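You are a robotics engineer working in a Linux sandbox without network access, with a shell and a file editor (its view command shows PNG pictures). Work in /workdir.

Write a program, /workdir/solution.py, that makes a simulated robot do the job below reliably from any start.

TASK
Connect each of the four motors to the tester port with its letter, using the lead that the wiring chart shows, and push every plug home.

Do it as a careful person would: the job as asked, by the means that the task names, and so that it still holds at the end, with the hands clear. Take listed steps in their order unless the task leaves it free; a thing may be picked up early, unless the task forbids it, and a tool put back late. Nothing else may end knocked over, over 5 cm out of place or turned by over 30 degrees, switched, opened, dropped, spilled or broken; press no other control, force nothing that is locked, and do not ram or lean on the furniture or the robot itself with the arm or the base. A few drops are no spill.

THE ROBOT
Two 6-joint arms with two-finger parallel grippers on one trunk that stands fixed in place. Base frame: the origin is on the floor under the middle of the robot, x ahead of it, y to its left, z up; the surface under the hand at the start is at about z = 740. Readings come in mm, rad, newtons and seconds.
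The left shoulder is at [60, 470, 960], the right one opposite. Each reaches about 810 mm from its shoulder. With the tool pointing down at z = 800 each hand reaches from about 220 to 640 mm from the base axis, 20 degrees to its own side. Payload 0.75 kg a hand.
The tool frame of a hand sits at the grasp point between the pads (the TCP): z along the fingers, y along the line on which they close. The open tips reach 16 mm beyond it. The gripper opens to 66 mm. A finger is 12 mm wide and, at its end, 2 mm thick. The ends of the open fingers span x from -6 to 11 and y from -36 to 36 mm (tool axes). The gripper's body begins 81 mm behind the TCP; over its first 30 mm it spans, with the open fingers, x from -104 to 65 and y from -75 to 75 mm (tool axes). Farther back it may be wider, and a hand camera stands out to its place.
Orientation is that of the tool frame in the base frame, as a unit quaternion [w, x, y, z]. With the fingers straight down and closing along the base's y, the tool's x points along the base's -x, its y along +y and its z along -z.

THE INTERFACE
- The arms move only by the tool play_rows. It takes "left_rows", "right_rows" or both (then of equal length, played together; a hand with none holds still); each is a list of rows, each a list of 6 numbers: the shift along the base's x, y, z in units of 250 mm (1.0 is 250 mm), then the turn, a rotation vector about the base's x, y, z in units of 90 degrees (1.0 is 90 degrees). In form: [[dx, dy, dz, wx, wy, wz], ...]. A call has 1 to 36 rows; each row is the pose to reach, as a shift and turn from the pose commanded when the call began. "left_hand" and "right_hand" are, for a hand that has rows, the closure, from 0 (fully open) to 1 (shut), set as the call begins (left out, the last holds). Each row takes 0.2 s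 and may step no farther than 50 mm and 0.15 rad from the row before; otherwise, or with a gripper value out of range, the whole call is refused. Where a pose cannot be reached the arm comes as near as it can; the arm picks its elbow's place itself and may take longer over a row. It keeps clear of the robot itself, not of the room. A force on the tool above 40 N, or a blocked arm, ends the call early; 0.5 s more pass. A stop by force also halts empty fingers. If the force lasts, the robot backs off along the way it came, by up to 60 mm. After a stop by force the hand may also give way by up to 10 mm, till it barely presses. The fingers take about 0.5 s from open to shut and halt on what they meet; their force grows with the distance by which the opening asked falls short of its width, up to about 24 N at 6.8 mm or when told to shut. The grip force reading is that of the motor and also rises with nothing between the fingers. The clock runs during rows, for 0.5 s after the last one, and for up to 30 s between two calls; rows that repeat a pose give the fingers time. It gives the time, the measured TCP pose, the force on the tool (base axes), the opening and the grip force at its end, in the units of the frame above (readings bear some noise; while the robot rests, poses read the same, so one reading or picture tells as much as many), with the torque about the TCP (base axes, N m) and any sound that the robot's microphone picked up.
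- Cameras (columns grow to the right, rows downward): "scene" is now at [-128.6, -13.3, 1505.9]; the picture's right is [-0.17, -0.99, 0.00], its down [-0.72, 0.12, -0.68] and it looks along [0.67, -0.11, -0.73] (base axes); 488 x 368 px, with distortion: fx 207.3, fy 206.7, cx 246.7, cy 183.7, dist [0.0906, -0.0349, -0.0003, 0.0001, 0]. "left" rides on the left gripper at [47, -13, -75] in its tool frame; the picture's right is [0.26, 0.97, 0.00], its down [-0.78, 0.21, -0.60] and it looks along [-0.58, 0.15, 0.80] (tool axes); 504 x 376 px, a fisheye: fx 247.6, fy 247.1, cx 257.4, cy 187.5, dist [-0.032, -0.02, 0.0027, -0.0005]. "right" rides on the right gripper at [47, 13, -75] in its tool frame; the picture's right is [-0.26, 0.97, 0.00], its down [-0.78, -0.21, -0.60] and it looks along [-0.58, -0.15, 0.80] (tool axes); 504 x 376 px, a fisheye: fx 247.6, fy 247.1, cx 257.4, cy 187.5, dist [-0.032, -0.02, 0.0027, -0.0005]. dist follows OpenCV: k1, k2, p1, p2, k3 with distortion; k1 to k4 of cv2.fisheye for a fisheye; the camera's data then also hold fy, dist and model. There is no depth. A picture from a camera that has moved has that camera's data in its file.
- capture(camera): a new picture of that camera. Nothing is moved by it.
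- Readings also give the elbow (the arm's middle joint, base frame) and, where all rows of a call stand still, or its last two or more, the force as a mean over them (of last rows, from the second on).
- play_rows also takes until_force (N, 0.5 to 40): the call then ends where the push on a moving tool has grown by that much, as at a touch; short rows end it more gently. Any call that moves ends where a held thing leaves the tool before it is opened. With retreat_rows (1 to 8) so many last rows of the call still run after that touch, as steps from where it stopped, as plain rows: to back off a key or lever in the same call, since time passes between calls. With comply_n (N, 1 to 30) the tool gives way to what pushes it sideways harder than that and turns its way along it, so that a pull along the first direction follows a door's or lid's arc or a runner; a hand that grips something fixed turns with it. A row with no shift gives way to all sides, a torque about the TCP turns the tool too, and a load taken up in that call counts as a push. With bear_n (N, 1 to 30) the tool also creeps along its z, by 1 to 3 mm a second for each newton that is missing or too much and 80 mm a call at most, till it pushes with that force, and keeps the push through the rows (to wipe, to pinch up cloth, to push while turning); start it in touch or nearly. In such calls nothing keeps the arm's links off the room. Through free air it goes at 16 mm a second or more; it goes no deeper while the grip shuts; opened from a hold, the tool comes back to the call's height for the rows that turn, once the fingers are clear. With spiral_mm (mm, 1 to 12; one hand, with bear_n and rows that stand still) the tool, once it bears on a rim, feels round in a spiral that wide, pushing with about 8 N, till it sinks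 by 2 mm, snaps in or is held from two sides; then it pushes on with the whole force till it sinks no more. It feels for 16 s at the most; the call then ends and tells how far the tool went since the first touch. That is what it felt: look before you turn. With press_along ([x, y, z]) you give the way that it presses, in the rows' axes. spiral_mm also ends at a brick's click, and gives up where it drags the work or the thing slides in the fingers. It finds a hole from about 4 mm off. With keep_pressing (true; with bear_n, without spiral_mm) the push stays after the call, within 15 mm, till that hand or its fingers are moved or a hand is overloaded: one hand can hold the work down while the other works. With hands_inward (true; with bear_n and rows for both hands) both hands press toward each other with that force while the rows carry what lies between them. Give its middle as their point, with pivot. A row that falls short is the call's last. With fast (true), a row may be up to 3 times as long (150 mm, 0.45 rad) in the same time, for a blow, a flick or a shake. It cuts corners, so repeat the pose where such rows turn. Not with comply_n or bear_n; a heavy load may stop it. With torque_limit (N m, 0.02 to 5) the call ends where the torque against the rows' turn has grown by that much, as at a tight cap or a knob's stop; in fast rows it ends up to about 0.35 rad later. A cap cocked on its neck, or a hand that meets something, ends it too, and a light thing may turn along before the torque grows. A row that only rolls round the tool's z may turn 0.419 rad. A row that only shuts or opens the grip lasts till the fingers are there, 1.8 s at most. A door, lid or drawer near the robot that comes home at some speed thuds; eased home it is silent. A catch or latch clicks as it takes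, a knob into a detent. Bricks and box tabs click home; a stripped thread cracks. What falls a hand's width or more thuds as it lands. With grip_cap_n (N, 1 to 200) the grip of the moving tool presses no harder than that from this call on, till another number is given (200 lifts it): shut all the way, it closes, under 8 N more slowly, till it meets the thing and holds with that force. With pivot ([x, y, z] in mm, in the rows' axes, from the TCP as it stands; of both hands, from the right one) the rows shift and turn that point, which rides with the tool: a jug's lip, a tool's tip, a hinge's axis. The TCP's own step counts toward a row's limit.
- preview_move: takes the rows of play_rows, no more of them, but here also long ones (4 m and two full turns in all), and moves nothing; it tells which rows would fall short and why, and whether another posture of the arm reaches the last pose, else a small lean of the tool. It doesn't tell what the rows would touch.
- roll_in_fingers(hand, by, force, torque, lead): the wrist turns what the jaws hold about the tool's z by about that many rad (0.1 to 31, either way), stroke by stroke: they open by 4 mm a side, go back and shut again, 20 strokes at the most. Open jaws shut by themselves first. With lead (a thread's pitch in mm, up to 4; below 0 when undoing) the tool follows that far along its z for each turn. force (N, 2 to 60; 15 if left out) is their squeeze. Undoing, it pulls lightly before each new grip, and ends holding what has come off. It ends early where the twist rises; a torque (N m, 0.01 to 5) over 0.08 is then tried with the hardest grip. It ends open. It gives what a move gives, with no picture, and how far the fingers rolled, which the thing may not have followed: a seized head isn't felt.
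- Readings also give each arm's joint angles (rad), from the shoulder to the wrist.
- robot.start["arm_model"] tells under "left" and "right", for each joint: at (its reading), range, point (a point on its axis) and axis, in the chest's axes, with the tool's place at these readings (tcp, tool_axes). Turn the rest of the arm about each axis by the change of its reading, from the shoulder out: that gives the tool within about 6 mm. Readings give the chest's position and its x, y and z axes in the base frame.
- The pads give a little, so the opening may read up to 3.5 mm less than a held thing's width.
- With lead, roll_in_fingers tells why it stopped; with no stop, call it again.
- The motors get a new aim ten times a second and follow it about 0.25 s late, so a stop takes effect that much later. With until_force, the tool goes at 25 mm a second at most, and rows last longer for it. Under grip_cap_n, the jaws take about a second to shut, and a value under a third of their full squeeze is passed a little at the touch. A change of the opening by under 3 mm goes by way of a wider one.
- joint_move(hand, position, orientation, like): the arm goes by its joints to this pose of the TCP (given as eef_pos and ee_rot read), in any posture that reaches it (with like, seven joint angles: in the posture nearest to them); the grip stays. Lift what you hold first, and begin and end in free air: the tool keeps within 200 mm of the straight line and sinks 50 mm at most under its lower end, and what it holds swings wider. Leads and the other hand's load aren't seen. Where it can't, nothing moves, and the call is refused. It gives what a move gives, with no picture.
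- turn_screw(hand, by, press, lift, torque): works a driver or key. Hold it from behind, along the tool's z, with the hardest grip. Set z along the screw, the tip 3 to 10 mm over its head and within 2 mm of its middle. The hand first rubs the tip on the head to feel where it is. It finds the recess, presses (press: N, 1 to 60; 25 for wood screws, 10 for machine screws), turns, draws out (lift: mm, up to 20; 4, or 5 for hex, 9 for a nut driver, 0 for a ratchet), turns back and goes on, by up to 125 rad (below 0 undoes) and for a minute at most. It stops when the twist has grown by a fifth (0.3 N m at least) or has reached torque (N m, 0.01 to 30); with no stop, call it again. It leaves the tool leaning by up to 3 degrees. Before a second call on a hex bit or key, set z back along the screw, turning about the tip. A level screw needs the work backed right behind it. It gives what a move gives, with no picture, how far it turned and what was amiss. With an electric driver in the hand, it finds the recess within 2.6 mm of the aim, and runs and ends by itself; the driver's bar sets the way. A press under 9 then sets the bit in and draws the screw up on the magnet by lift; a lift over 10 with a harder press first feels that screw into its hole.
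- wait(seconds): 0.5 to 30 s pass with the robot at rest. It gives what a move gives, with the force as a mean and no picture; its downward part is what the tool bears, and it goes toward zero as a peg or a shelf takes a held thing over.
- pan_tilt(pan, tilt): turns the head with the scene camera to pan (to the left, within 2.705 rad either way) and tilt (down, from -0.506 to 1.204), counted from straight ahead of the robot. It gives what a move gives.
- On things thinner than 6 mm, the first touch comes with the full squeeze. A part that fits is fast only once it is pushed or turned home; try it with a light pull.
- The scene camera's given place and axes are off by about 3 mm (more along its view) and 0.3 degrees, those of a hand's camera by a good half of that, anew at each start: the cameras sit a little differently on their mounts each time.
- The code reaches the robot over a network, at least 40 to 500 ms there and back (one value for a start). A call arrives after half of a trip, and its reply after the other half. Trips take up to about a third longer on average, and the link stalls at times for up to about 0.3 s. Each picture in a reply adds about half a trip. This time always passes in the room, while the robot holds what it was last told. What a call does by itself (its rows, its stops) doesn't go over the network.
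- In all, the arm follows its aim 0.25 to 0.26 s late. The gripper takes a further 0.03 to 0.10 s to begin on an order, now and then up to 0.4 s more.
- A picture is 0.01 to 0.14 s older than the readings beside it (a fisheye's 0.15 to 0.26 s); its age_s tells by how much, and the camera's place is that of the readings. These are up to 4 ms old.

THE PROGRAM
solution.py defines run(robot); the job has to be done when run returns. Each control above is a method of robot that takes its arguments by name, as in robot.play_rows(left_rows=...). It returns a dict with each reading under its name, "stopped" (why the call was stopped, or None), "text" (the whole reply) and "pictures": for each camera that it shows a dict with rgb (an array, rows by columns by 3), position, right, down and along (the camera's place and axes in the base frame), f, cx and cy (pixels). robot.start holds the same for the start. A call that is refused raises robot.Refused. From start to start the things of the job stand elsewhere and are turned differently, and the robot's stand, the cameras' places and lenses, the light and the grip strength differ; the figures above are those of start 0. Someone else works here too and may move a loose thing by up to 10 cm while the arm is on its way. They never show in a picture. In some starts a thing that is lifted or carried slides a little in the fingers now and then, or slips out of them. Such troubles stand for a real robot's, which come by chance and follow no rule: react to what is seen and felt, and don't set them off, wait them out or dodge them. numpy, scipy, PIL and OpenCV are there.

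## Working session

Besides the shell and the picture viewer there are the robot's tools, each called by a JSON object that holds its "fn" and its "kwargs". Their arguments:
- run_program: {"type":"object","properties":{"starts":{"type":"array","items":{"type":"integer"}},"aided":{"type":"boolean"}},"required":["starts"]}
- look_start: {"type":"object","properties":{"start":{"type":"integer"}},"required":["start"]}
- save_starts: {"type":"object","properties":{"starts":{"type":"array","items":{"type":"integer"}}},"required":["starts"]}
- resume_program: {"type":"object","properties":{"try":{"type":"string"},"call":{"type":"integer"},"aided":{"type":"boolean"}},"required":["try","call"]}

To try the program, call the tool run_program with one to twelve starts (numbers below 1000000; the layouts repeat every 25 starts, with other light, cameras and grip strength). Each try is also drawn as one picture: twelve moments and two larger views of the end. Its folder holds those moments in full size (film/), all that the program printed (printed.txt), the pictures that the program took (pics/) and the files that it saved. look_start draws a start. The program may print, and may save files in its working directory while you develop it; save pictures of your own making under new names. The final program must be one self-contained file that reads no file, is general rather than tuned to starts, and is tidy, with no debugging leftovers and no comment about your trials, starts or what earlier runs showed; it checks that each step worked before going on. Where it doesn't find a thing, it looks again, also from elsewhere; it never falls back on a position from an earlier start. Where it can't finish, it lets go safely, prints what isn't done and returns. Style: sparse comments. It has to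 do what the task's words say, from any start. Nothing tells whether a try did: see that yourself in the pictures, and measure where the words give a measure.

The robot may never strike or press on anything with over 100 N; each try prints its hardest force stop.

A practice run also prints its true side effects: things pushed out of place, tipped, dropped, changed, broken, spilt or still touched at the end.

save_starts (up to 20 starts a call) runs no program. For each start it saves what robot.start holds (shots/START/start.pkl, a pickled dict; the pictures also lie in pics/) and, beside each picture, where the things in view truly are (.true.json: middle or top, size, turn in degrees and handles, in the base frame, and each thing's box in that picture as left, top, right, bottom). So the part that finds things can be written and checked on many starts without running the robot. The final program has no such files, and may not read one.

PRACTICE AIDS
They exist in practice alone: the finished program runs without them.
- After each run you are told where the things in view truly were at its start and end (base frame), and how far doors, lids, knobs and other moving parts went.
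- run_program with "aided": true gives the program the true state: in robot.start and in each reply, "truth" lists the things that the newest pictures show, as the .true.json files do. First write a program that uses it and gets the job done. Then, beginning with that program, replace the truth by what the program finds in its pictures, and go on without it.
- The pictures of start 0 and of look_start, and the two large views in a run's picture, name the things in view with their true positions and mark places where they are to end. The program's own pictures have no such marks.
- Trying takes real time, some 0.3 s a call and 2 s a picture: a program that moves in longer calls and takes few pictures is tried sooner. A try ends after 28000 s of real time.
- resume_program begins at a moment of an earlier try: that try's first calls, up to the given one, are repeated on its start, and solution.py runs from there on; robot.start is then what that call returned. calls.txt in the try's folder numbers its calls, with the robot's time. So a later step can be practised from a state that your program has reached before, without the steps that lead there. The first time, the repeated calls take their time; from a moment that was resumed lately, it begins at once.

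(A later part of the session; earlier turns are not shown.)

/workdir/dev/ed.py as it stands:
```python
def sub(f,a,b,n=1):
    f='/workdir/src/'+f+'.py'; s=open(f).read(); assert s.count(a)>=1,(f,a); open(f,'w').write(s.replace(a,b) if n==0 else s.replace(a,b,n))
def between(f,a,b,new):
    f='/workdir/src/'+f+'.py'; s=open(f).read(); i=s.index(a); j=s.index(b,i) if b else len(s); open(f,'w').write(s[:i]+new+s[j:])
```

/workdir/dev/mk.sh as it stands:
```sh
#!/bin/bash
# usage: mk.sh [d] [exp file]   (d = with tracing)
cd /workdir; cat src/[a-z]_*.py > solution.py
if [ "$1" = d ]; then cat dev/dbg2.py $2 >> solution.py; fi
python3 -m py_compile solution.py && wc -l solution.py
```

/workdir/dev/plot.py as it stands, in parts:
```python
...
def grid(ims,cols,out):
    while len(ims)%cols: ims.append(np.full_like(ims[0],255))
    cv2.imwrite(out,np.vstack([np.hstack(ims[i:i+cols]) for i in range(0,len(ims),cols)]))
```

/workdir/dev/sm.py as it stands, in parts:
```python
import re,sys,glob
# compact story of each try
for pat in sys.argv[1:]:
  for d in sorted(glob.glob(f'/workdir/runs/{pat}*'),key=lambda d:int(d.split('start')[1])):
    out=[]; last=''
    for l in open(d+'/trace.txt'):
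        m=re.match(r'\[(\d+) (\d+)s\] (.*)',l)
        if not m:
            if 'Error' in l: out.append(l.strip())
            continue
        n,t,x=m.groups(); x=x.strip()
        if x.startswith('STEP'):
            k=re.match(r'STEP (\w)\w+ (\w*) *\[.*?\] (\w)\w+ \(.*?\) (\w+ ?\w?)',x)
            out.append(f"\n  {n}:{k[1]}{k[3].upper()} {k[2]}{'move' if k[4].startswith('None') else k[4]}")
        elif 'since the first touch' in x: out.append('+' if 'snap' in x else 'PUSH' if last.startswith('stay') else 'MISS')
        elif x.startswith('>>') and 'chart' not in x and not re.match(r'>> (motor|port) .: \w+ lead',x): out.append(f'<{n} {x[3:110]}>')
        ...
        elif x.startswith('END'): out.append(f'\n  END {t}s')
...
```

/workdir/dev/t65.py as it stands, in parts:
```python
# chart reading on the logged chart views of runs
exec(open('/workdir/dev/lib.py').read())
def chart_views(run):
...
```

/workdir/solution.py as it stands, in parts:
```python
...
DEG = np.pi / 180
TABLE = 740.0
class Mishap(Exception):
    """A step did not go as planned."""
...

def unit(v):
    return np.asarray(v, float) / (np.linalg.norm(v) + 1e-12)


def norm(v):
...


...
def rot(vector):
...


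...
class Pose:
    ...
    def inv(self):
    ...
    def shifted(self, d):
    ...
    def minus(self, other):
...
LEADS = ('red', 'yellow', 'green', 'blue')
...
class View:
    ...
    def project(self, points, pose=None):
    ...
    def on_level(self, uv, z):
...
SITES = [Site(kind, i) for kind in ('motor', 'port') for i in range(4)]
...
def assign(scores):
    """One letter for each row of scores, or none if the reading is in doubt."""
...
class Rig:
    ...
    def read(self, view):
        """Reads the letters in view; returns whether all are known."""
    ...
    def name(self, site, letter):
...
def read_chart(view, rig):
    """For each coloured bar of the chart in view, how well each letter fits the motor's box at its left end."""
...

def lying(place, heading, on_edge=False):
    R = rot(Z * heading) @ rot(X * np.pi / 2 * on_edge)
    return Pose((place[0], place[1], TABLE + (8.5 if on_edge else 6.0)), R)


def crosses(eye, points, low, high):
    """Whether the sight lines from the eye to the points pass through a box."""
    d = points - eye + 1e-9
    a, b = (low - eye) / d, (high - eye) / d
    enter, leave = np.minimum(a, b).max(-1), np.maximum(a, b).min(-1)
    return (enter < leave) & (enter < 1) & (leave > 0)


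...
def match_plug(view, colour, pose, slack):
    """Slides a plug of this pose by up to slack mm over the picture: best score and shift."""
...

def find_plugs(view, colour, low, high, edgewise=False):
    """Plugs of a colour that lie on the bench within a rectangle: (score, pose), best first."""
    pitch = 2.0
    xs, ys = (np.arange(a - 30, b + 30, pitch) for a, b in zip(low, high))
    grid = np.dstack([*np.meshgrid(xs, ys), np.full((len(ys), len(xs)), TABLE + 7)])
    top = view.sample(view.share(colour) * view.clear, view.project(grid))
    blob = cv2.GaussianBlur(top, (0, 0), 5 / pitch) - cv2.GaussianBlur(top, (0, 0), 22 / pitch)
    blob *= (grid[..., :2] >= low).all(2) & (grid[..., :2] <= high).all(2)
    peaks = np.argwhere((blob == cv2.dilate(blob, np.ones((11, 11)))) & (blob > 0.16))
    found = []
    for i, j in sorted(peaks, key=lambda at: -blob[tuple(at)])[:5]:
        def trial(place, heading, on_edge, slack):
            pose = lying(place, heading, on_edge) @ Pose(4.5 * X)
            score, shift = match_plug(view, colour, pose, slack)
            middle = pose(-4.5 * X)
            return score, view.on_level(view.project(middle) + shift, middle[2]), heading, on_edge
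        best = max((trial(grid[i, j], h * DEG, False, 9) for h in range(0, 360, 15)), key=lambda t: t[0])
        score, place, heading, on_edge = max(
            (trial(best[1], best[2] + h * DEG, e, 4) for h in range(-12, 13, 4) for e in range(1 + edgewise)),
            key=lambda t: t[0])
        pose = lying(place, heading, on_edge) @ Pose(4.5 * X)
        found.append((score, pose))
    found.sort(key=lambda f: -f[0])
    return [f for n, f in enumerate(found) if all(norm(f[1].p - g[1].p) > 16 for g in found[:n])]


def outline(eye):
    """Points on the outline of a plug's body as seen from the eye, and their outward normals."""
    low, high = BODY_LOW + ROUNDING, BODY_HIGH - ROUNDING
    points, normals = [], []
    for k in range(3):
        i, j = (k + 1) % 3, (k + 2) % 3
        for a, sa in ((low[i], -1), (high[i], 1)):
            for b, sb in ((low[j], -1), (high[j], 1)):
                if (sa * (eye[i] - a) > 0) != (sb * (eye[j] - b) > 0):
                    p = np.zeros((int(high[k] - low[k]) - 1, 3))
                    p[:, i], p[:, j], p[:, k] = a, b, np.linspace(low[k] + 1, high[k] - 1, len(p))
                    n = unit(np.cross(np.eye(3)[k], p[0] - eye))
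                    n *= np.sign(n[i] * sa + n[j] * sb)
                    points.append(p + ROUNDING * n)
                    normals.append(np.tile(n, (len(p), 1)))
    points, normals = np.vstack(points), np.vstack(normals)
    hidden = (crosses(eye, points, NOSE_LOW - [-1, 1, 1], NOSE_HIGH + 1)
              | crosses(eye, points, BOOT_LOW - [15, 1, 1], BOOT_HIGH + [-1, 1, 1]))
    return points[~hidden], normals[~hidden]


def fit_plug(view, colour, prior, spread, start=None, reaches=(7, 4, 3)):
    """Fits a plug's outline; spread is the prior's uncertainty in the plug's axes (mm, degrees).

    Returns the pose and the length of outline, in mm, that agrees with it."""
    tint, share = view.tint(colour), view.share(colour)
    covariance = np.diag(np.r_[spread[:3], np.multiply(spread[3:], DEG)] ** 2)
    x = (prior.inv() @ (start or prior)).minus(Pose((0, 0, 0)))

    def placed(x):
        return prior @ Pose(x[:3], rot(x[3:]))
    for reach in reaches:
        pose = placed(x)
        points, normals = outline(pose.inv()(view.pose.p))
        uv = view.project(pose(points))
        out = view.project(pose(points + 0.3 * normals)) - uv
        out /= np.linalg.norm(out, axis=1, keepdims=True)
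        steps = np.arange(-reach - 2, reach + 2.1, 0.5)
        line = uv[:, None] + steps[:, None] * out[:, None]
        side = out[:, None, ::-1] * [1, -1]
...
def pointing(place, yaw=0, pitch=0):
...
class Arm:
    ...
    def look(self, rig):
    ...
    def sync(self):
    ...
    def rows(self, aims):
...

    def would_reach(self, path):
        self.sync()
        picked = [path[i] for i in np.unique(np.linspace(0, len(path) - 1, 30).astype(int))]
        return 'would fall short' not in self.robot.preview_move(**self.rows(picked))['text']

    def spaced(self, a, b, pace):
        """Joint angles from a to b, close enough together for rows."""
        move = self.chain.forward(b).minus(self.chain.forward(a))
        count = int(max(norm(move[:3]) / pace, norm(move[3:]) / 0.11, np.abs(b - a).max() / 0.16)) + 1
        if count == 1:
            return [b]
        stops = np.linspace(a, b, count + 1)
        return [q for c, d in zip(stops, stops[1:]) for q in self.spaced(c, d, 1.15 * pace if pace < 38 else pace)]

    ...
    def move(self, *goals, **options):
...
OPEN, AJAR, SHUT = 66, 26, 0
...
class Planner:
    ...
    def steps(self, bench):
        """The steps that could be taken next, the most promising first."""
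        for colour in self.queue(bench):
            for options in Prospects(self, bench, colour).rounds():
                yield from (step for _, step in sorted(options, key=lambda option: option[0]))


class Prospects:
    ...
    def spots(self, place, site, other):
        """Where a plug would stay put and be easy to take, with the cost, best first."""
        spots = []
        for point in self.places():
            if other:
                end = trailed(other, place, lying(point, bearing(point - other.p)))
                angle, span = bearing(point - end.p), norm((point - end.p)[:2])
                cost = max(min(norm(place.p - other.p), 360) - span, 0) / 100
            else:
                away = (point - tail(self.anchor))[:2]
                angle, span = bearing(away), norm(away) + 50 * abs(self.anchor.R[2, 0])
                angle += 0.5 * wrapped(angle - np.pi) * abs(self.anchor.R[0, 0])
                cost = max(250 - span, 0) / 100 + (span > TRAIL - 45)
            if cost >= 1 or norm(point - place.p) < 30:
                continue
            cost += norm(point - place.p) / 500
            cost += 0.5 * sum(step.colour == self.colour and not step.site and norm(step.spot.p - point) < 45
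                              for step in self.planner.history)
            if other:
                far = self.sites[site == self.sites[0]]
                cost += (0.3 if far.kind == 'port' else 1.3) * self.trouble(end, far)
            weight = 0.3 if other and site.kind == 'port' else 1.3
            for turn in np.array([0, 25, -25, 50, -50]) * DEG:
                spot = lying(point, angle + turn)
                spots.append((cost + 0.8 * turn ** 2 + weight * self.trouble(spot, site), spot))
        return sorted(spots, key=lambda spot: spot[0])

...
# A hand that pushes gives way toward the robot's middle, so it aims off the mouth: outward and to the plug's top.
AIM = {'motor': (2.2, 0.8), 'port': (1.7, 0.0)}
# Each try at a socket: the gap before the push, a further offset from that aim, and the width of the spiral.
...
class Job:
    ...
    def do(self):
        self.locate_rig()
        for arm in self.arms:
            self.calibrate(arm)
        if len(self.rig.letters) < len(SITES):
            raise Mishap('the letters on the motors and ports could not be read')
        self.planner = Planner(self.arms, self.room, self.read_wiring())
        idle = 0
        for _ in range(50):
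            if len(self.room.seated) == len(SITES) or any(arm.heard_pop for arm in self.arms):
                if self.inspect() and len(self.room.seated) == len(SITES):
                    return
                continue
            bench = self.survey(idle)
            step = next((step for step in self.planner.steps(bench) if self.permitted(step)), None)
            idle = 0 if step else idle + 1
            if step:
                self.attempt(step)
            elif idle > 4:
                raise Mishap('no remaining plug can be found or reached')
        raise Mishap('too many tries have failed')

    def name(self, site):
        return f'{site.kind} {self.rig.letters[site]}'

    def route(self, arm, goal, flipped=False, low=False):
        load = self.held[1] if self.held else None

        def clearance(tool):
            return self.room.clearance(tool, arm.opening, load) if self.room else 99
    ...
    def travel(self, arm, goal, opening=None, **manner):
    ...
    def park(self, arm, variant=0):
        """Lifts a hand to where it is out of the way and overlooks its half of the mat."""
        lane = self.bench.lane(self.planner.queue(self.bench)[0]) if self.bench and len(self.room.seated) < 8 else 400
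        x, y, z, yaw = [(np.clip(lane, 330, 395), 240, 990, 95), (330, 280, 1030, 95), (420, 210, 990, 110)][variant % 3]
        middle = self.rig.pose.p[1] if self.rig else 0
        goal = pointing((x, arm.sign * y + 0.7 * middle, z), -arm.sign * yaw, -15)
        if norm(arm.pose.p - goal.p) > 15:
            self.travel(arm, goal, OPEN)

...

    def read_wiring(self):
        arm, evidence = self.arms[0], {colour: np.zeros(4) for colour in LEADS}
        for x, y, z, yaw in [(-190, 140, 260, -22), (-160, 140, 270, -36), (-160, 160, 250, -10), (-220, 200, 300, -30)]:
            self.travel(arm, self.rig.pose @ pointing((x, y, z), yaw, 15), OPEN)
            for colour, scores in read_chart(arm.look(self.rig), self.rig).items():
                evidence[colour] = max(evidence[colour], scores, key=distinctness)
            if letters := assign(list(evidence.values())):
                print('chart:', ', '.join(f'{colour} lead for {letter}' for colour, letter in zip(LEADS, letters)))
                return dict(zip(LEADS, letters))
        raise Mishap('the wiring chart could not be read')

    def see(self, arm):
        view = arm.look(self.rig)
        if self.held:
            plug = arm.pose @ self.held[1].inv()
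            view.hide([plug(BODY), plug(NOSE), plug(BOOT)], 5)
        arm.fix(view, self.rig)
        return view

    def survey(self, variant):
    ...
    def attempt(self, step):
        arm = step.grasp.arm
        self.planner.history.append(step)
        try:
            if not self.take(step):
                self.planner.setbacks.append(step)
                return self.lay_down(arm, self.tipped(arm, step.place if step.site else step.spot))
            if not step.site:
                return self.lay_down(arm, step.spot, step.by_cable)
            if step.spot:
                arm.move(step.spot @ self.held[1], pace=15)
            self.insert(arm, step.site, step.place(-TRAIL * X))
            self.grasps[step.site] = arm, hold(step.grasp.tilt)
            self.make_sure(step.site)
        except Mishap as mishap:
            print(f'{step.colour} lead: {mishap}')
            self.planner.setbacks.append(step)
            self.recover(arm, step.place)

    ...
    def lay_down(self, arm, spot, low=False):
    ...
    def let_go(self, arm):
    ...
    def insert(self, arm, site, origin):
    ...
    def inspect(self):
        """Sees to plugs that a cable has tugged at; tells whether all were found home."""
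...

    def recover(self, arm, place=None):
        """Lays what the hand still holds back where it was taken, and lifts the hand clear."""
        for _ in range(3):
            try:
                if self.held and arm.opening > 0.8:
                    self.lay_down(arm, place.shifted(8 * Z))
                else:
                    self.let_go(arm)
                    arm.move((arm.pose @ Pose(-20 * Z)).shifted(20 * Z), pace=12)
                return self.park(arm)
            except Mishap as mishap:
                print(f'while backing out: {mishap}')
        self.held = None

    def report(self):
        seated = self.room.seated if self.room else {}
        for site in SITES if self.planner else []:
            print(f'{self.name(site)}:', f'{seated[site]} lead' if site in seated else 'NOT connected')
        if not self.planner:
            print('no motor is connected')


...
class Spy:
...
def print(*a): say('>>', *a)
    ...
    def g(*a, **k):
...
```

```bash
cd /workdir && cat > /tmp/e3.py <<'EOF'
import sys; sys.path.insert(0,'/workdir/dev')
from ed import *
between('d_plug', "def lying(", "def crosses(", '''def lying(place, heading):
    return Pose((place[0], place[1], TABLE + 6), rot(Z * heading))


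''')
sub('d_plug', "def find_plugs(view, colour, low, high, edgewise=False):", "def find_plugs(view, colour, low, high):")
between('d_plug', "    found = []\n    for i, j in sorted(peaks", "def outline(", '''
    def trial(place, heading, slack):
        pose = lying(place, heading)
        score, shift = match_plug(view, colour, pose @ Pose(4.5 * X), slack)
        return score, view.on_level(view.project(pose.p) + shift, pose.p[2]), heading
    found = []
    for i, j in sorted(peaks, key=lambda at: -blob[tuple(at)])[:5]:
        _, place, heading = max((trial(grid[i, j], h * DEG, 9) for h in range(0, 360, 15)), key=first)
        score, place, heading = max((trial(place, heading + h * DEG, 4) for h in range(-12, 13, 4)), key=first)
        found.append((score, lying(place, heading) @ Pose(4.5 * X)))
    found.sort(key=first, reverse=True)
    return [f for n, f in enumerate(found) if all(norm(f[1].p - g[1].p) > 16 for g in found[:n])]


''')
sub('d_plug', "def fit_plug(view, colour, prior, spread, start=None, reaches=(7, 4, 3)):", "def fit_plug(view, colour, prior, spread):")
sub('d_plug', "    x = (prior.inv() @ (start or prior)).minus(Pose((0, 0, 0)))\n", "    x = np.zeros(6)\n")
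sub('d_plug', "for reach in reaches:", "for reach in (7, 4, 3):")
sub('a_geom', "def unit(v):", "def first(pair):\n    return pair[0]\n\n\ndef unit(v):")
for f in ('g_plan','z_job'):
    s=open(f'/workdir/src/{f}.py').read()
    s=s.replace("key=lambda option: option[0]","key=first").replace("key=lambda spot: spot[0]","key=first")
    open(f'/workdir/src/{f}.py','w').write(s)
between('e_arm', "    def would_reach(", "    def spaced(", '''    def would_reach(self, path):
        self.sync()
        picked = [path[i] for i in np.unique(np.linspace(0, len(path) - 1, 30).astype(int))]
        with suppress(self.robot.Refused):
            return 'would fall short' not in self.robot.preview_move(**self.rows(picked))['text']
        return False

''')
sub('z_job', "'port': (1.7, 0.0)}", "'port': (1.7, 0.6)}")
between('z_job', "        idle = 0\n        for _ in range(50):", "    def name(self, site):", '''        idle = 0
        for _ in range(50):
            step = None
            try:
                if self.all_seated() or any(arm.heard_pop for arm in self.arms):
                    if self.inspect() and self.all_seated():
                        return
                    continue
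                step = next(filter(self.permitted, self.planner.steps(self.survey(idle))), None)
            except Mishap as mishap:
                print(f'while looking: {mishap}')
            idle = 0 if step else idle + 1
            if step:
                self.attempt(step)
            elif idle > 4:
                raise Mishap('no remaining plug can be found or reached')
        raise Mishap('too many tries have failed')

    def all_seated(self):
        return len(self.room.seated) == len(SITES)

''')
sub('z_job', "if self.bench and len(self.room.seated) < 8 else 400", "if self.bench and not self.all_seated() else 400")
between('z_job', "    def read_wiring(self):", "    def see(self, arm):", '''    def read_wiring(self):
        evidence = {colour: np.zeros(4) for colour in LEADS}
        for arm in self.arms:
            for x, y, z, yaw in [(-190, 140, 260, -22), (-160, 140, 270, -36), (-160, 160, 250, -10), (-220, 200, 300, -30)]:
                self.travel(arm, self.rig.pose @ pointing((x, arm.sign * y, z), arm.sign * yaw, 15), OPEN)
                for colour, scores in read_chart(arm.look(self.rig), self.rig).items():
                    evidence[colour] = max(evidence[colour], scores, key=distinctness)
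                if letters := assign(list(evidence.values())):
                    print('chart:', ', '.join(f'{colour} lead for {letter}' for colour, letter in zip(LEADS, letters)))
                    return dict(zip(LEADS, letters))
            self.park(arm)
        raise Mishap('the wiring chart could not be read')

''')
between('z_job', "    def recover(self", "    def report(self):", '''    def recover(self, arm, place=None):
        """Lays what the hand still holds back in its place, or else before the tester, and lifts the hand clear."""
        for spot in (place, place, place and lying(self.rig.pose(-170 * X), heading(place))):
            try:
                if self.held and arm.opening > 0.8:
                    self.lay_down(arm, spot.shifted(8 * Z))
                else:
                    self.let_go(arm)
                    arm.move((arm.pose @ Pose(-20 * Z)).shifted(20 * Z), pace=12)
                return self.park(arm)
            except Mishap as mishap:
                print(f'while backing out: {mishap}')
        self.held = None

''')
sub('z_job', """    except Mishap as mishap:
        print(f'stopping: {mishap}')""", """    except (Mishap, robot.Refused) as trouble:
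        print(f'stopping: {trouble}')""")
EOF
python3 /tmp/e3.py && grep -n "first" src/*.py | grep -v "key=first" | cut -c1-140; dev/mk.sh; python3 -m pyflakes solution.py 2>&1 | head; awk 'length>125' solution.py | wc -l;  awk 'length>120' solution.py | wc -l; dev/mk.sh d
```

```text
src/a_geom.py:24:def first(pair):
src/d_plug.py:65:    """Plugs of a colour that lie on the bench within a rectangle: (score, pose), best first."""
src/e_arm.py:19:    """The aims after the first, changed so that the wrist passes its straight position within one row."""
src/g_plan.py:102:        """The unfinished leads: one that is begun comes first, then those on top, then those nearest the rig."""
src/g_plan.py:109:        """The steps that could be taken next, the most promising first."""
src/g_plan.py:202:        """Where a plug would stay put and be easy to take, with the cost, best first."""
src/g_plan.py:264:        """Where to drag this piece of cable so that the plug at its end follows; with the cost, best first."""
1775 solution.py
python3.13: No module named pyflakes
2
12
1859 solution.py
```

{"fn": "run_program", "kwargs": {"starts": [50,51,52,53,54,55,56,57,58,59,60,61]}}

```text
start 50: the program ran to its end; ended at 508 s after 276 calls; force stops 0; side effects: none; picture: runs/058_start50/film.png
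truly, at the start (base frame, mm): blue motor lead middle [275.0, 10.0, 743.0]; blue motor plug middle [257.0, 201.0, 746.0], turned 5.0 degrees; blue motor plug middle [292.0, -181.0, 746.0], turned -175.0 degrees; red motor lead middle [359.0, 33.0, 743.0]; red motor plug middle [376.0, 224.0, 746.0], turned -5.0 degrees; red motor plug middle [342.0, -158.0, 746.0], turned 175.0 degrees; yellow motor lead middle [394.0, -132.0, 743.0]; yellow motor plug middle [368.0, 58.0, 746.0], turned 8.0 degrees; yellow motor plug middle [420.0, -322.0, 746.0], turned -172.0 degrees; green motor lead middle [447.0, -46.0, 744.0]; green motor plug middle [499.0, 139.0, 746.0], turned -14.0 degrees; green motor plug middle [382.0, -226.0, 746.0], turned 156.0 degrees; fan bridge middle [305.0, -470.0, 750.0], turned -87.0 degrees; towel tray middle [440.0, 455.0, 752.0], turned -90.0 degrees; control board middle [455.0, -435.0, 750.0], turned -93.0 degrees
truly, at the end (base frame, mm): blue motor lead middle [476.0, -122.0, 797.0]; blue motor plug middle [540.0, -28.0, 784.0], turned 89.0 degrees; blue motor plug middle [505.0, -220.0, 779.0], turned -90.0 degrees; red motor lead middle [459.0, 83.0, 780.0]; red motor plug middle [505.0, 118.0, 779.0], turned -90.0 degrees; red motor plug middle [540.0, 47.0, 784.0], turned 89.0 degrees; yellow motor lead middle [464.0, -100.0, 781.0]; yellow motor plug middle [540.0, -67.0, 784.0], turned 91.0 degrees; yellow motor plug middle [505.0, -138.0, 779.0], turned -90.0 degrees; green motor lead middle [493.0, 104.0, 775.0]; green motor plug middle [505.0, 200.0, 779.0], turned -90.0 degrees; green motor plug middle [540.0, 9.0, 784.0], turned 89.0 degrees; control board middle [455.0, -435.0, 750.0], turned -93.0 degrees; towel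 tray middle [440.0, 455.0, 752.0], turned -90.0 degrees; fan bridge middle [305.0, -470.0, 750.0], turned -87.0 degrees; wiring chart middle [720.0, -5.0, 873.0], turned -96.0 degrees

start 51: the program ran to its end; ended at 632 s after 341 calls; force stops 0; side effects: none; picture: runs/058_start51/film.png
truly, at the start (base frame, mm): blue motor lead middle [407.0, 47.0, 743.0]; blue motor plug middle [458.0, 232.0, 746.0], turned -15.0 degrees; blue motor plug middle [357.0, -138.0, 746.0], turned 164.0 degrees; red motor lead middle [343.0, 130.0, 743.0]; red motor plug middle [349.0, 322.0, 746.0], turned -2.0 degrees; red motor plug middle [337.0, -62.0, 746.0], turned 178.0 degrees; yellow motor lead middle [429.0, 53.0, 744.0]; yellow motor plug middle [391.0, 239.0, 746.0], turned 3.0 degrees; yellow motor plug middle [472.0, -132.0, 746.0], turned -176.0 degrees; green motor lead middle [478.0, 106.0, 743.0]; green motor plug middle [469.0, 297.0, 746.0], turned 6.0 degrees; green motor plug middle [484.0, -86.0, 746.0], turned -178.0 degrees; fan bridge middle [305.0, -370.0, 750.0], turned -87.0 degrees
truly, at the end (base frame, mm): blue motor lead middle [477.0, -24.0, 802.0]; blue motor plug middle [541.0, 71.0, 784.0], turned 91.0 degrees; blue motor plug middle [505.0, -120.0, 779.0], turned -90.0 degrees; red motor lead middle [454.0, 184.0, 781.0]; red motor plug middle [505.0, 218.0, 779.0], turned -90.0 degrees; red motor plug middle [539.0, 147.0, 784.0], turned 89.0 degrees; yellow motor lead middle [471.0, -1.0, 796.0]; yellow motor plug middle [540.0, 33.0, 784.0], turned 89.0 degrees; yellow motor plug middle [505.0, -38.0, 779.0], turned -90.0 degrees; green motor lead middle [482.0, 210.0, 781.0]; green motor plug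 middle [505.0, 300.0, 779.0], turned -90.0 degrees; green motor plug middle [541.0, 109.0, 784.0], turned 91.0 degrees; control board middle [455.0, -335.0, 750.0], turned -93.0 degrees; fan bridge middle [305.0, -370.0, 750.0], turned -87.0 degrees; towel tray middle [440.0, 555.0, 752.0], turned -90.0 degrees; wiring chart middle [717.0, 101.0, 873.0], turned -98.0 degrees

start 52: the program ran to its end; ended at 532 s after 275 calls; force stops 0; side effects: none; picture: runs/058_start52/film.png
truly, at the start (base frame, mm): blue motor lead middle [262.0, 82.0, 743.0]; blue motor plug middle [242.0, 273.0, 746.0], turned 6.0 degrees; blue motor plug middle [282.0, -109.0, 746.0], turned -174.0 degrees; red motor lead middle [319.0, 52.0, 743.0]; red motor plug middle [280.0, 240.0, 746.0], turned 12.0 degrees; red motor plug middle [358.0, -136.0, 746.0], turned -168.0 degrees; yellow motor lead middle [411.0, -79.0, 743.0]; yellow motor plug middle [383.0, 111.0, 746.0], turned 8.0 degrees; yellow motor plug middle [439.0, -269.0, 746.0], turned -172.0 degrees; green motor lead middle [450.0, -19.0, 743.0]; green motor plug middle [452.0, 172.0, 746.0], turned 0.0 degrees; green motor plug middle [449.0, -212.0, 746.0], turned 180.0 degrees; control board middle [455.0, -385.0, 750.0], turned -93.0 degrees; fan bridge middle [305.0, -420.0, 750.0], turned -87.0 degrees; towel tray middle [440.0, 505.0, 752.0], turned -90.0 degrees
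truly, at the end (base frame, mm): blue motor lead middle [478.0, -73.0, 798.0]; blue motor plug middle [540.0, 21.0, 784.0], turned 92.0 degrees; blue motor plug middle [505.0, -170.0, 779.0], turned -90.0 degrees; red motor lead middle [458.0, 133.0, 781.0]; red motor plug middle [505.0, 168.0, 779.0], turned -90.0 degrees; red motor plug middle [540.0, 97.0, 784.0], turned 88.0 degrees; yellow motor lead middle [461.0, -52.0, 781.0]; yellow motor plug middle [539.0, -17.0, 784.0], turned 91.0 degrees; yellow motor plug middle [504.0, -88.0, 779.0], turned -88.0 degrees; green motor lead middle [485.0, 157.0, 779.0]; green motor plug middle [505.0, 250.0, 779.0], turned -90.0 degrees; green motor plug middle [540.0, 59.0, 784.0], turned 90.0 degrees; control board middle [455.0, -385.0, 750.0], turned -93.0 degrees; fan bridge middle [305.0, -420.0, 750.0], turned -87.0 degrees; towel tray middle [440.0, 505.0, 752.0], turned -90.0 degrees; wiring chart middle [747.0, -28.0, 873.0], turned -87.0 degrees

start 53: the program ran to its end; ended at 688 s after 311 calls; force stops 0; side effects: none; picture: runs/058_start53/film.png
truly, at the start (base frame, mm): blue motor lead middle [279.0, -135.0, 743.0]; blue motor plug middle [297.0, 56.0, 746.0], turned -2.0 degrees; blue motor plug middle [246.0, -324.0, 746.0], turned 169.0 degrees; red motor lead middle [462.0, -47.0, 743.0]; red motor plug middle [448.0, 145.0, 746.0], turned 4.0 degrees; red motor plug middle [464.0, -238.0, 746.0], turned 178.0 degrees; yellow motor lead middle [347.0, -7.0, 743.0]; yellow motor plug middle [303.0, 180.0, 746.0], turned 13.0 degrees; yellow motor plug middle [390.0, -194.0, 746.0], turned -167.0 degrees; green motor lead middle [460.0, 28.0, 744.0]; green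 motor plug middle [488.0, 217.0, 746.0], turned -4.0 degrees; green motor plug middle [429.0, -161.0, 746.0], turned 174.0 degrees; towel tray middle [440.0, 455.0, 752.0], turned -90.0 degrees
truly, at the end (base frame, mm): blue motor lead middle [473.0, -122.0, 795.0]; blue motor plug middle [540.0, -29.0, 784.0], turned 90.0 degrees; blue motor plug middle [505.0, -220.0, 779.0], turned -90.0 degrees; red motor lead middle [462.0, 80.0, 778.0]; red motor plug middle [505.0, 118.0, 779.0], turned -90.0 degrees; red motor plug middle [540.0, 47.0, 784.0], turned 88.0 degrees; yellow motor lead middle [465.0, -100.0, 782.0]; yellow motor plug middle [539.0, -67.0, 784.0], turned 90.0 degrees; yellow motor plug middle [505.0, -138.0, 779.0], turned -90.0 degrees; green motor lead middle [480.0, 107.0, 787.0]; green motor plug middle [505.0, 200.0, 779.0], turned -90.0 degrees; green motor plug middle [540.0, 9.0, 784.0], turned 90.0 degrees; control board middle [455.0, -435.0, 750.0], turned -93.0 degrees; towel tray middle [440.0, 455.0, 752.0], turned -90.0 degrees; fan bridge middle [305.0, -470.0, 750.0], turned -87.0 degrees; wiring chart middle [744.0, -74.0, 873.0], turned -80.0 degrees

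start 54: the program ran to its end; ended at 572 s after 295 calls; force stops 0; side effects: none; picture: runs/058_start54/film.png
truly, at the start (base frame, mm): blue motor lead middle [302.0, -139.0, 743.0]; blue motor plug middle [364.0, 43.0, 746.0], turned -19.0 degrees; blue motor plug middle [239.0, -320.0, 746.0], turned 161.0 degrees; red motor lead middle [349.0, 32.0, 743.0]; red motor plug middle [349.0, 224.0, 746.0], turned 0.0 degrees; red motor plug middle [349.0, -160.0, 746.0], turned 180.0 degrees; yellow motor lead middle [383.0, -108.0, 744.0]; yellow motor plug middle [418.0, 80.0, 746.0], turned -14.0 degrees; yellow motor plug middle [360.0, -299.0, 746.0], turned 174.0 degrees; green motor lead middle [397.0, -38.0, 743.0]; green motor plug middle [368.0, 151.0, 746.0], turned 4.0 degrees; green motor plug middle [425.0, -228.0, 746.0], turned -174.0 degrees; control board middle [455.0, -435.0, 750.0], turned -93.0 degrees; fan bridge middle [305.0, -470.0, 750.0], turned -87.0 degrees; wiring chart middle [741.0, -86.0, 873.0], turned -80.0 degrees; towel tray middle [440.0, 455.0, 752.0], turned -90.0 degrees
truly, at the end (base frame, mm): blue motor lead middle [472.0, -124.0, 795.0]; blue motor plug middle [540.0, -29.0, 784.0], turned 89.0 degrees; blue motor plug middle [505.0, -220.0, 779.0], turned -90.0 degrees; red motor lead middle [458.0, 82.0, 780.0]; red motor plug middle [505.0, 118.0, 779.0], turned -90.0 degrees; red motor plug middle [540.0, 47.0, 784.0], turned 89.0 degrees; yellow motor lead middle [464.0, -100.0, 781.0]; yellow motor plug middle [540.0, -67.0, 784.0], turned 90.0 degrees; yellow motor plug middle [505.0, -138.0, 779.0], turned -90.0 degrees; green motor lead middle [485.0, 107.0, 778.0];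 green motor plug middle [505.0, 200.0, 779.0], turned -90.0 degrees; green motor plug middle [540.0, 9.0, 784.0], turned 90.0 degrees; control board middle [455.0, -435.0, 750.0], turned -93.0 degrees; towel tray middle [440.0, 455.0, 752.0], turned -90.0 degrees; fan bridge middle [305.0, -470.0, 750.0], turned -87.0 degrees; wiring chart middle [741.0, -86.0, 873.0], turned -80.0 degrees

start 55: the program ran to its end; ended at 541 s after 261 calls; force stops 0; side effects: none; picture: runs/058_start55/film.png
truly, at the start (base frame, mm): blue motor lead middle [261.0, -2.0, 743.0]; blue motor plug middle [259.0, 190.0, 746.0], turned 0.0 degrees; blue motor plug middle [262.0, -194.0, 746.0], turned -180.0 degrees; red motor lead middle [339.0, 15.0, 743.0]; red motor plug middle [326.0, 207.0, 746.0], turned 5.0 degrees; red motor plug middle [348.0, -176.0, 746.0], turned -178.0 degrees; yellow motor lead middle [371.0, -73.0, 743.0]; yellow motor plug middle [388.0, 118.0, 746.0], turned -5.0 degrees; yellow motor plug middle [354.0, -264.0, 746.0], turned 174.0 degrees; green motor lead middle [449.0, -84.0, 743.0]; green motor plug middle [479.0, 105.0, 746.0], turned -9.0 degrees; green motor plug middle [418.0, -274.0, 746.0], turned 171.0 degrees; towel tray middle [440.0, 455.0, 752.0], turned -90.0 degrees
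truly, at the end (base frame, mm): blue motor lead middle [472.0, -123.0, 797.0]; blue motor plug middle [539.0, -29.0, 784.0], turned 90.0 degrees; blue motor plug middle [505.0, -220.0, 780.0], turned -90.0 degrees; red motor lead middle [458.0, 83.0, 780.0]; red motor plug middle [505.0, 118.0, 779.0], turned -90.0 degrees; red motor plug middle [540.0, 47.0, 784.0], turned 90.0 degrees; yellow motor lead middle [468.0, -99.0, 781.0]; yellow motor plug middle [540.0, -67.0, 784.0], turned 88.0 degrees; yellow motor plug middle [505.0, -138.0, 779.0], turned -90.0 degrees; green motor lead middle [486.0, 107.0, 777.0]; green motor plug middle [505.0, 200.0, 779.0], turned -89.0 degrees; green motor plug middle [540.0, 9.0, 784.0], turned 90.0 degrees; control board middle [455.0, -435.0, 750.0], turned -93.0 degrees; towel tray middle [440.0, 455.0, 752.0], turned -90.0 degrees; fan bridge middle [305.0, -470.0, 750.0], turned -87.0 degrees; wiring chart middle [713.0, -140.0, 873.0], turned -96.0 degrees

start 56: the program ran to its end; ended at 673 s after 350 calls; force stops 0; side effects: none; picture: runs/058_start56/film.png
truly, at the start (base frame, mm): blue motor lead middle [318.0, -53.0, 743.0]; blue motor plug middle [313.0, 139.0, 746.0], turned 2.0 degrees; blue motor plug middle [323.0, -245.0, 746.0], turned -178.0 degrees; red motor lead middle [471.0, -111.0, 743.0]; red motor plug middle [470.0, 81.0, 746.0], turned 1.0 degrees; red motor plug middle [472.0, -303.0, 746.0], turned -180.0 degrees; yellow motor lead middle [449.0, -56.0, 743.0]; yellow motor plug middle [458.0, 136.0, 746.0], turned -6.0 degrees; yellow motor plug middle [441.0, -247.0, 746.0], turned 177.0 degrees; green motor lead middle [490.0, -27.0, 743.0]; green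 motor plug middle [496.0, 165.0, 746.0], turned -2.0 degrees; green motor plug middle [484.0, -219.0, 746.0], turned 176.0 degrees; control board middle [455.0, -435.0, 750.0], turned -93.0 degrees; fan bridge middle [305.0, -470.0, 750.0], turned -87.0 degrees; wiring chart middle [719.0, -26.0, 873.0], turned -81.0 degrees
truly, at the end (base frame, mm): blue motor lead middle [473.0, -123.0, 795.0]; blue motor plug middle [539.0, -29.0, 784.0], turned 89.0 degrees; blue motor plug middle [504.0, -220.0, 779.0], turned -90.0 degrees; red motor lead middle [460.0, 79.0, 777.0]; red motor plug middle [505.0, 118.0, 778.0], turned -91.0 degrees; red motor plug middle [539.0, 47.0, 784.0], turned 89.0 degrees; yellow motor lead middle [462.0, -100.0, 780.0]; yellow motor plug middle [540.0, -67.0, 784.0], turned 91.0 degrees; yellow motor plug middle [505.0, -138.0, 779.0], turned -90.0 degrees; green motor lead middle [479.0, 113.0, 788.0]; green motor plug middle [505.0, 200.0, 779.0], turned -90.0 degrees; green motor plug middle [540.0, 9.0, 784.0], turned 89.0 degrees; control board middle [455.0, -435.0, 750.0], turned -93.0 degrees; towel tray middle [440.0, 455.0, 752.0], turned -90.0 degrees; fan bridge middle [305.0, -470.0, 750.0], turned -87.0 degrees; wiring chart middle [719.0, -26.0, 873.0], turned -81.0 degrees

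start 57: the program ran to its end; ended at 630 s after 299 calls; force stops 0; side effects: none; picture: runs/058_start57/film.png
truly, at the start (base frame, mm): blue motor lead middle [305.0, 2.0, 743.0]; blue motor plug middle [307.0, 194.0, 746.0], turned -1.0 degrees; blue motor plug middle [301.0, -190.0, 746.0], turned 179.0 degrees; red motor lead middle [366.0, 1.0, 743.0]; red motor plug middle [362.0, 193.0, 746.0], turned 1.0 degrees; red motor plug middle [370.0, -191.0, 746.0], turned -179.0 degrees; yellow motor lead middle [404.0, -110.0, 743.0]; yellow motor plug middle [408.0, 82.0, 746.0], turned -1.0 degrees; yellow motor plug middle [400.0, -302.0, 746.0], turned 179.0 degrees; green motor lead middle [475.0, -26.0, 743.0]; green motor plug middle [443.0, 163.0, 746.0], turned 10.0 degrees; green motor plug middle [507.0, -216.0, 746.0], turned -170.0 degrees; control board middle [455.0, -485.0, 750.0], turned -93.0 degrees; wiring chart middle [721.0, -60.0, 873.0], turned -74.0 degrees; fan bridge middle [305.0, -520.0, 750.0], turned -87.0 degrees
truly, at the end (base frame, mm): blue motor lead middle [479.0, -172.0, 796.0]; blue motor plug middle [541.0, -78.0, 785.0], turned 90.0 degrees; blue motor plug middle [505.0, -270.0, 779.0], turned -90.0 degrees; red motor lead middle [457.0, 31.0, 780.0]; red motor plug middle [505.0, 68.0, 779.0], turned -90.0 degrees; red motor plug middle [540.0, -3.0, 784.0], turned 89.0 degrees; yellow motor lead middle [470.0, -145.0, 781.0]; yellow motor plug middle [540.0, -117.0, 784.0], turned 90.0 degrees; yellow motor plug middle [505.0, -188.0, 779.0], turned -90.0 degrees; green motor lead middle [484.0, 57.0, 778.0]; green motor plug middle [505.0, 150.0, 779.0], turned -90.0 degrees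; green motor plug middle [541.0, -40.0, 784.0], turned 89.0 degrees; towel tray middle [440.0, 405.0, 752.0], turned -90.0 degrees; control board middle [455.0, -485.0, 750.0], turned -93.0 degrees; fan bridge middle [305.0, -520.0, 750.0], turned -87.0 degrees; wiring chart middle [721.0, -60.0, 873.0], turned -74.0 degrees

start 58: the program ran to its end; ended at 545 s after 309 calls; force stops 0; side effects: none; picture: runs/058_start58/film.png
truly, at the start (base frame, mm): blue motor lead middle [281.0, -62.0, 743.0]; blue motor plug middle [244.0, 126.0, 746.0], turned 11.0 degrees; blue motor plug middle [318.0, -250.0, 746.0], turned -169.0 degrees; red motor lead middle [325.0, 81.0, 743.0]; red motor plug middle [296.0, 271.0, 746.0], turned 9.0 degrees; red motor plug middle [354.0, -108.0, 746.0], turned -171.0 degrees; yellow motor lead middle [456.0, -18.0, 743.0]; yellow motor plug middle [409.0, 168.0, 746.0], turned 15.0 degrees; yellow motor plug middle [506.0, -203.0, 746.0], turned -162.0 degrees; green motor lead middle [470.0, 58.0, 743.0]; green motor plug middle [452.0, 249.0, 746.0], turned 6.0 degrees; green motor plug middle [492.0, -133.0, 746.0], turned -171.0 degrees; wiring chart middle [701.0, -59.0, 873.0], turned -87.0 degrees; control board middle [455.0, -385.0, 750.0], turned -93.0 degrees; fan bridge middle [305.0, -420.0, 750.0], turned -87.0 degrees
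truly, at the end (base frame, mm): blue motor lead middle [472.0, -73.0, 797.0]; blue motor plug middle [539.0, 21.0, 784.0], turned 90.0 degrees; blue motor plug middle [505.0, -170.0, 779.0], turned -90.0 degrees; red motor lead middle [458.0, 133.0, 781.0]; red motor plug middle [505.0, 168.0, 779.0], turned -90.0 degrees; red motor plug middle [540.0, 97.0, 784.0], turned 90.0 degrees; yellow motor lead middle [468.0, -50.0, 782.0]; yellow motor plug middle [540.0, -17.0, 784.0], turned 91.0 degrees; yellow motor plug middle [505.0, -88.0, 779.0], turned -90.0 degrees; green motor lead middle [484.0, 157.0, 777.0]; green motor plug middle [505.0, 250.0, 779.0], turned -90.0 degrees; green motor plug middle [539.0, 60.0, 785.0], turned 90.0 degrees; control board middle [455.0, -385.0, 750.0], turned -93.0 degrees; fan bridge middle [305.0, -420.0, 750.0], turned -87.0 degrees; towel tray middle [440.0, 505.0, 752.0], turned -90.0 degrees; wiring chart middle [701.0, -59.0, 873.0], turned -87.0 degrees

start 59: the program ran to its end; ended at 630 s after 307 calls; force stops 0; side effects: none; picture: runs/058_start59/film.png
truly, at the start (base frame, mm): blue motor lead middle [295.0, -180.0, 743.0]; blue motor plug middle [275.0, 11.0, 746.0], turned 6.0 degrees; blue motor plug middle [314.0, -371.0, 746.0], turned -174.0 degrees; red motor lead middle [389.0, 26.0, 744.0]; red motor plug middle [321.0, 205.0, 746.0], turned 14.0 degrees; red motor plug middle [484.0, -139.0, 750.0], turned -145.0 degrees; yellow motor lead middle [481.0, -169.0, 743.0]; yellow motor plug middle [487.0, 23.0, 746.0], turned -2.0 degrees; yellow motor plug middle [474.0, -361.0, 746.0], turned 179.0 degrees; green motor lead middle [462.0, -94.0, 743.0]; green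 motor plug middle [435.0, 96.0, 746.0], turned 7.0 degrees; green motor plug middle [513.0, -277.0, 746.0], turned -156.0 degrees; towel tray middle [440.0, 355.0, 752.0], turned -90.0 degrees; control board middle [455.0, -535.0, 750.0], turned -93.0 degrees; fan bridge middle [305.0, -570.0, 750.0], turned -87.0 degrees
truly, at the end (base frame, mm): blue motor lead middle [473.0, -223.0, 797.0]; blue motor plug middle [540.0, -128.0, 784.0], turned 88.0 degrees; blue motor plug middle [505.0, -320.0, 779.0], turned -89.0 degrees; red motor lead middle [451.0, -17.0, 782.0]; red motor plug middle [505.0, 18.0, 779.0], turned -90.0 degrees; red motor plug middle [539.0, -53.0, 785.0], turned 90.0 degrees; yellow motor lead middle [459.0, -200.0, 781.0]; yellow motor plug middle [539.0, -167.0, 785.0], turned 90.0 degrees; yellow motor plug middle [505.0, -238.0, 779.0], turned -90.0 degrees; green motor lead middle [467.0, 7.0, 795.0]; green motor plug middle [505.0, 100.0, 779.0], turned -90.0 degrees; green motor plug middle [540.0, -90.0, 784.0], turned 88.0 degrees; towel tray middle [440.0, 355.0, 752.0], turned -90.0 degrees; control board middle [455.0, -535.0, 750.0], turned -93.0 degrees; fan bridge middle [305.0, -570.0, 750.0], turned -87.0 degrees; wiring chart middle [733.0, -133.0, 873.0], turned -84.0 degrees

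start 60: the program ran to its end; ended at 576 s after 312 calls; force stops 0; side effects: none; picture: runs/058_start60/film.png
truly, at the start (base frame, mm): blue motor lead middle [293.0, -9.0, 743.0]; blue motor plug middle [297.0, 183.0, 746.0], turned -1.0 degrees; blue motor plug middle [287.0, -201.0, 746.0], turned 179.0 degrees; red motor lead middle [348.0, -107.0, 743.0]; red motor plug middle [340.0, 85.0, 746.0], turned 2.0 degrees; red motor plug middle [356.0, -299.0, 746.0], turned -178.0 degrees; yellow motor lead middle [450.0, -101.0, 743.0]; yellow motor plug middle [393.0, 82.0, 746.0], turned 17.0 degrees; yellow motor plug middle [509.0, -284.0, 746.0], turned -162.0 degrees; green motor lead middle [495.0, 48.0, 743.0]; green motor plug middle [508.0, 239.0, 746.0], turned -4.0 degrees; green motor plug middle [490.0, -144.0, 746.0], turned -179.0 degrees; towel tray middle [440.0, 455.0, 752.0], turned -90.0 degrees; control board middle [455.0, -435.0, 750.0], turned -93.0 degrees; fan bridge middle [305.0, -470.0, 750.0], turned -87.0 degrees
truly, at the end (base frame, mm): blue motor lead middle [471.0, -124.0, 795.0]; blue motor plug middle [539.0, -29.0, 784.0], turned 90.0 degrees; blue motor plug middle [505.0, -220.0, 779.0], turned -89.0 degrees; red motor lead middle [457.0, 83.0, 780.0]; red motor plug middle [505.0, 118.0, 779.0], turned -90.0 degrees; red motor plug middle [540.0, 47.0, 784.0], turned 89.0 degrees; yellow motor lead middle [462.0, -101.0, 781.0]; yellow motor plug middle [539.0, -67.0, 784.0], turned 90.0 degrees; yellow motor plug middle [505.0, -138.0, 779.0], turned -90.0 degrees; green motor lead middle [484.0, 107.0, 779.0]; green motor plug middle [505.0, 200.0, 779.0], turned -90.0 degrees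; green motor plug middle [540.0, 9.0, 784.0], turned 90.0 degrees; control board middle [455.0, -435.0, 750.0], turned -93.0 degrees; towel tray middle [440.0, 455.0, 752.0], turned -90.0 degrees; fan bridge middle [305.0, -470.0, 750.0], turned -87.0 degrees; wiring chart middle [766.0, -60.0, 873.0], turned -89.0 degrees

start 61: the program ran to its end; ended at 614 s after 289 calls; force stops 0; side effects: none; picture: runs/058_start61/film.png
truly, at the start (base frame, mm): blue motor lead middle [311.0, 38.0, 743.0]; blue motor plug middle [282.0, 227.0, 746.0], turned 1.0 degrees; blue motor plug middle [352.0, -149.0, 746.0], turned -170.0 degrees; red motor lead middle [269.0, 18.0, 744.0]; red motor plug middle [338.0, 191.0, 746.0], turned -34.0 degrees; red motor plug middle [283.0, -164.0, 746.0], turned -157.0 degrees; yellow motor lead middle [454.0, 52.0, 743.0]; yellow motor plug middle [473.0, 242.0, 746.0], turned -2.0 degrees; yellow motor plug middle [436.0, -139.0, 746.0], turned 175.0 degrees; green motor lead middle [442.0, 114.0, 744.0]; green motor plug middle [401.0, 301.0, 746.0], turned 6.0 degrees; green motor plug middle [487.0, -72.0, 746.0], turned -171.0 degrees; towel tray middle [440.0, 555.0, 752.0], turned -90.0 degrees; fan bridge middle [305.0, -370.0, 750.0], turned -87.0 degrees; control board middle [455.0, -335.0, 750.0], turned -93.0 degrees
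truly, at the end (base frame, mm): blue motor lead middle [475.0, -24.0, 805.0]; blue motor plug middle [540.0, 71.0, 784.0], turned 91.0 degrees; blue motor plug middle [505.0, -120.0, 779.0], turned -90.0 degrees; red motor lead middle [458.0, 183.0, 780.0]; red motor plug middle [505.0, 218.0, 779.0], turned -90.0 degrees; red motor plug middle [539.0, 147.0, 784.0], turned 90.0 degrees; yellow motor lead middle [466.0, -8.0, 795.0]; yellow motor plug middle [540.0, 33.0, 784.0], turned 89.0 degrees; yellow motor plug middle [505.0, -38.0, 779.0], turned -90.0 degrees; green motor lead middle [481.0, 209.0, 778.0]; green motor plug middle [505.0, 300.0, 779.0], turned -90.0 degrees; green motor plug middle [539.0, 110.0, 785.0], turned 89.0 degrees; control board middle [455.0, -335.0, 750.0], turned -93.0 degrees; fan bridge middle [305.0, -370.0, 750.0], turned -87.0 degrees; towel tray middle [440.0, 555.0, 752.0], turned -90.0 degrees; wiring chart middle [703.0, 81.0, 873.0], turned -95.0 degrees
```

```bash
cd /workdir && python3 dev/sm.py 058;  python3 dev/t63.py 058 | cut -c1-170
```

```text
058_start50 
  30:gR move 46:gL motor Y + 76:gL port Y + 108:yR motor E + 136:yR port E + 164:rL motor X + 190:rL port X + 216:bR motor Z + 246:bR port Z + END 508s
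058_start51 
  34:gL move 50:gL motor Y + PUSH 
  96:gL port Y + PUSH 
  141:yR motor E + 167:yL port E + 203:bR motor Z + 236:bL port Z + 267:rL motor X + 291:rL port X MISS + END 632s
058_start52 
  30:gL motor Y + 64:gL port Y + 90:yR motor E + 124:yR port E + 154:rL motor X + 179:rL port X + 206:bR motor Z + 239:bL port Z + END 532s
058_start53 
  42:gL move 62:gL motor Y + 92:gL port Y + 115:rL motor X + 142:rR move 158:rL port X + 193:yR motor E + 219:yR port E + 244:bR motor Z + 273:bR port Z + END 688s
058_start54 
  42:yR motor E + 67:yR port E + 112:gL motor Y + 136:gL port Y + 177:bR motor Z + 202:bR port Z + 232:rL motor X + 262:rL port X + END 572s
058_start55 
  26:gL motor Y + 52:gL port Y + 89:yR motor E + 117:yR port E + 150:rL motor X + 176:rL port X + 203:bR motor Z + 231:bR port Z + END 541s
058_start56 
  38:gL move 58:gL motor Y + 86:gL port Y + 133:rL motor X + 160:rR move 178:rL port X + 211:yR motor E + 237:yL CABLEmove 255:yR port E + 283:bR motor Z + 320:bR port Z + END 673s
058_start57 
  26:gL motor Y + 53:gR port Y + 88:yR motor E + 120:yR CABLEmove 137:yR port E + 167:rL motor X + 193:rL port X + 225:bR motor Z + 262:bR port Z + END 630s
058_start58 
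  34:gL motor Y MISS + 88:gL move 102:gL port Y + 124:yL move 138:yR motor E + 165:yR port E + 193:rL motor X + 218:rL port X + 246:bR motor Z + 277:bL port Z + END 545s
058_start59 
  50:rL motor X + 80:rR port X + 129:gL motor Y + 157:gR port Y + 184:yR move 200:yR motor E + 226:yR port E + 252:bR motor Z + 281:bR port Z + END 630s
058_start60 
  30:gR move 44:gL motor Y + 71:gL port Y + 109:yR move 127:yR motor E + 157:yR port E + 201:rL motor X + 227:rL port X + 255:bR motor Z + 281:bR port Z + END 576s
058_start61 
  42:gL motor Y + 74:gL port Y + 104:yR motor E + 136:yL port E + 174:rL motor X + 202:rL port X + 228:bR motor Z + 257:bL port Z + END 614s
('motor E', 'R') 12 / 12 pre [ 3.6  2.8 -0.2] sd [0.9 0.3 0.3] went [ 6.6 -0.3  0.2] secs [3, 4, 4, 5, 5, 5, 5, 5, 6, 6, 7, 9]
('motor X', 'L') 12 / 12 pre [ 3.1 -2.8 -0.5] sd [0.8 0.4 0.4] went [6.2 0.  0.3] secs [3, 4, 5, 5, 5, 5, 5, 6, 6, 6, 7, 7]
('motor Y', 'L') 12 / 13 pre [ 4.  -2.2 -0.6] sd [0.9 0.7 0.4] went [ 5.9 -0.2  0.4] secs [3, 4, 4, 4, 5, 5, 5, 5, 5, 5, 6, 7]
      058_58 63 14, 0, -9 1 5 ap [-1.4 -0.6  0.2] pre [-0.1 -0.4 -1.5] went [ 3.6 -0.3  4.7]
('motor Z', 'R') 12 / 12 pre [ 3.9  2.4 -0.4] sd [1.2 0.5 0.5] went [6.1 0.  0.2] secs [4, 4, 5, 5, 5, 5, 5, 5, 5, 7, 7, 8]
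('port E', 'L') 2 / 2 pre [ 1.  -1.6 -2.2] sd [0.3 0.2 0.5] went [-1.1  1.3 -7.4] secs [6, 7]
('port E', 'R') 10 / 10 pre [ 0.7  2.2 -4.8] sd [0.5 0.6 1.5] went [ 0.1  0.1 -5.8] secs [4, 5, 5, 6, 6, 7, 7, 8, 8, 13]
('port X', 'L') 11 / 12 pre [ 0.4 -1.8 -3.4] sd [0.5 0.4 1.9] went [-0.9 -0.6 -7.1] secs [4, 4, 5, 6, 6, 6, 6, 6, 7, 7, 8]
      058_51 307 36, 8, 9 1 2 ap [-0.1 -0.2 -0.4] pre [ 2.2 -1.6 -2.7] went [ 0.7  1.1 -0.8]
('port X', 'R') 1 / 1 pre [ 1.2  0.9 -5.9] sd [0. 0. 0.] went [-0.1  0.1 -5.7] secs [7]
('port Y', 'L') 10 / 10 pre [ 0.2 -2.4 -4.2] sd [0.9 0.6 1.3] went [-0.6  0.2 -6.2] secs [4, 4, 5, 6, 6, 6, 6, 6, 6, 7]
('port Y', 'R') 2 / 2 pre [ 0.7  1.6 -3.2] sd [0.3 0.1 0.7] went [ 0.4  0.3 -6.2] secs [5, 7]
('port Z', 'L') 4 / 4 pre [ 0.3 -2.  -4.8] sd [0.5 0.5 1.3] went [-0.1  0.1 -6.5] secs [4, 6, 6, 6]
('port Z', 'R') 8 / 8 pre [ 0.8  2.1 -4.3] sd [0.7 0.4 1.5] went [-0.2  0.  -6. ] secs [3, 4, 4, 4, 6, 7, 7, 8]
```

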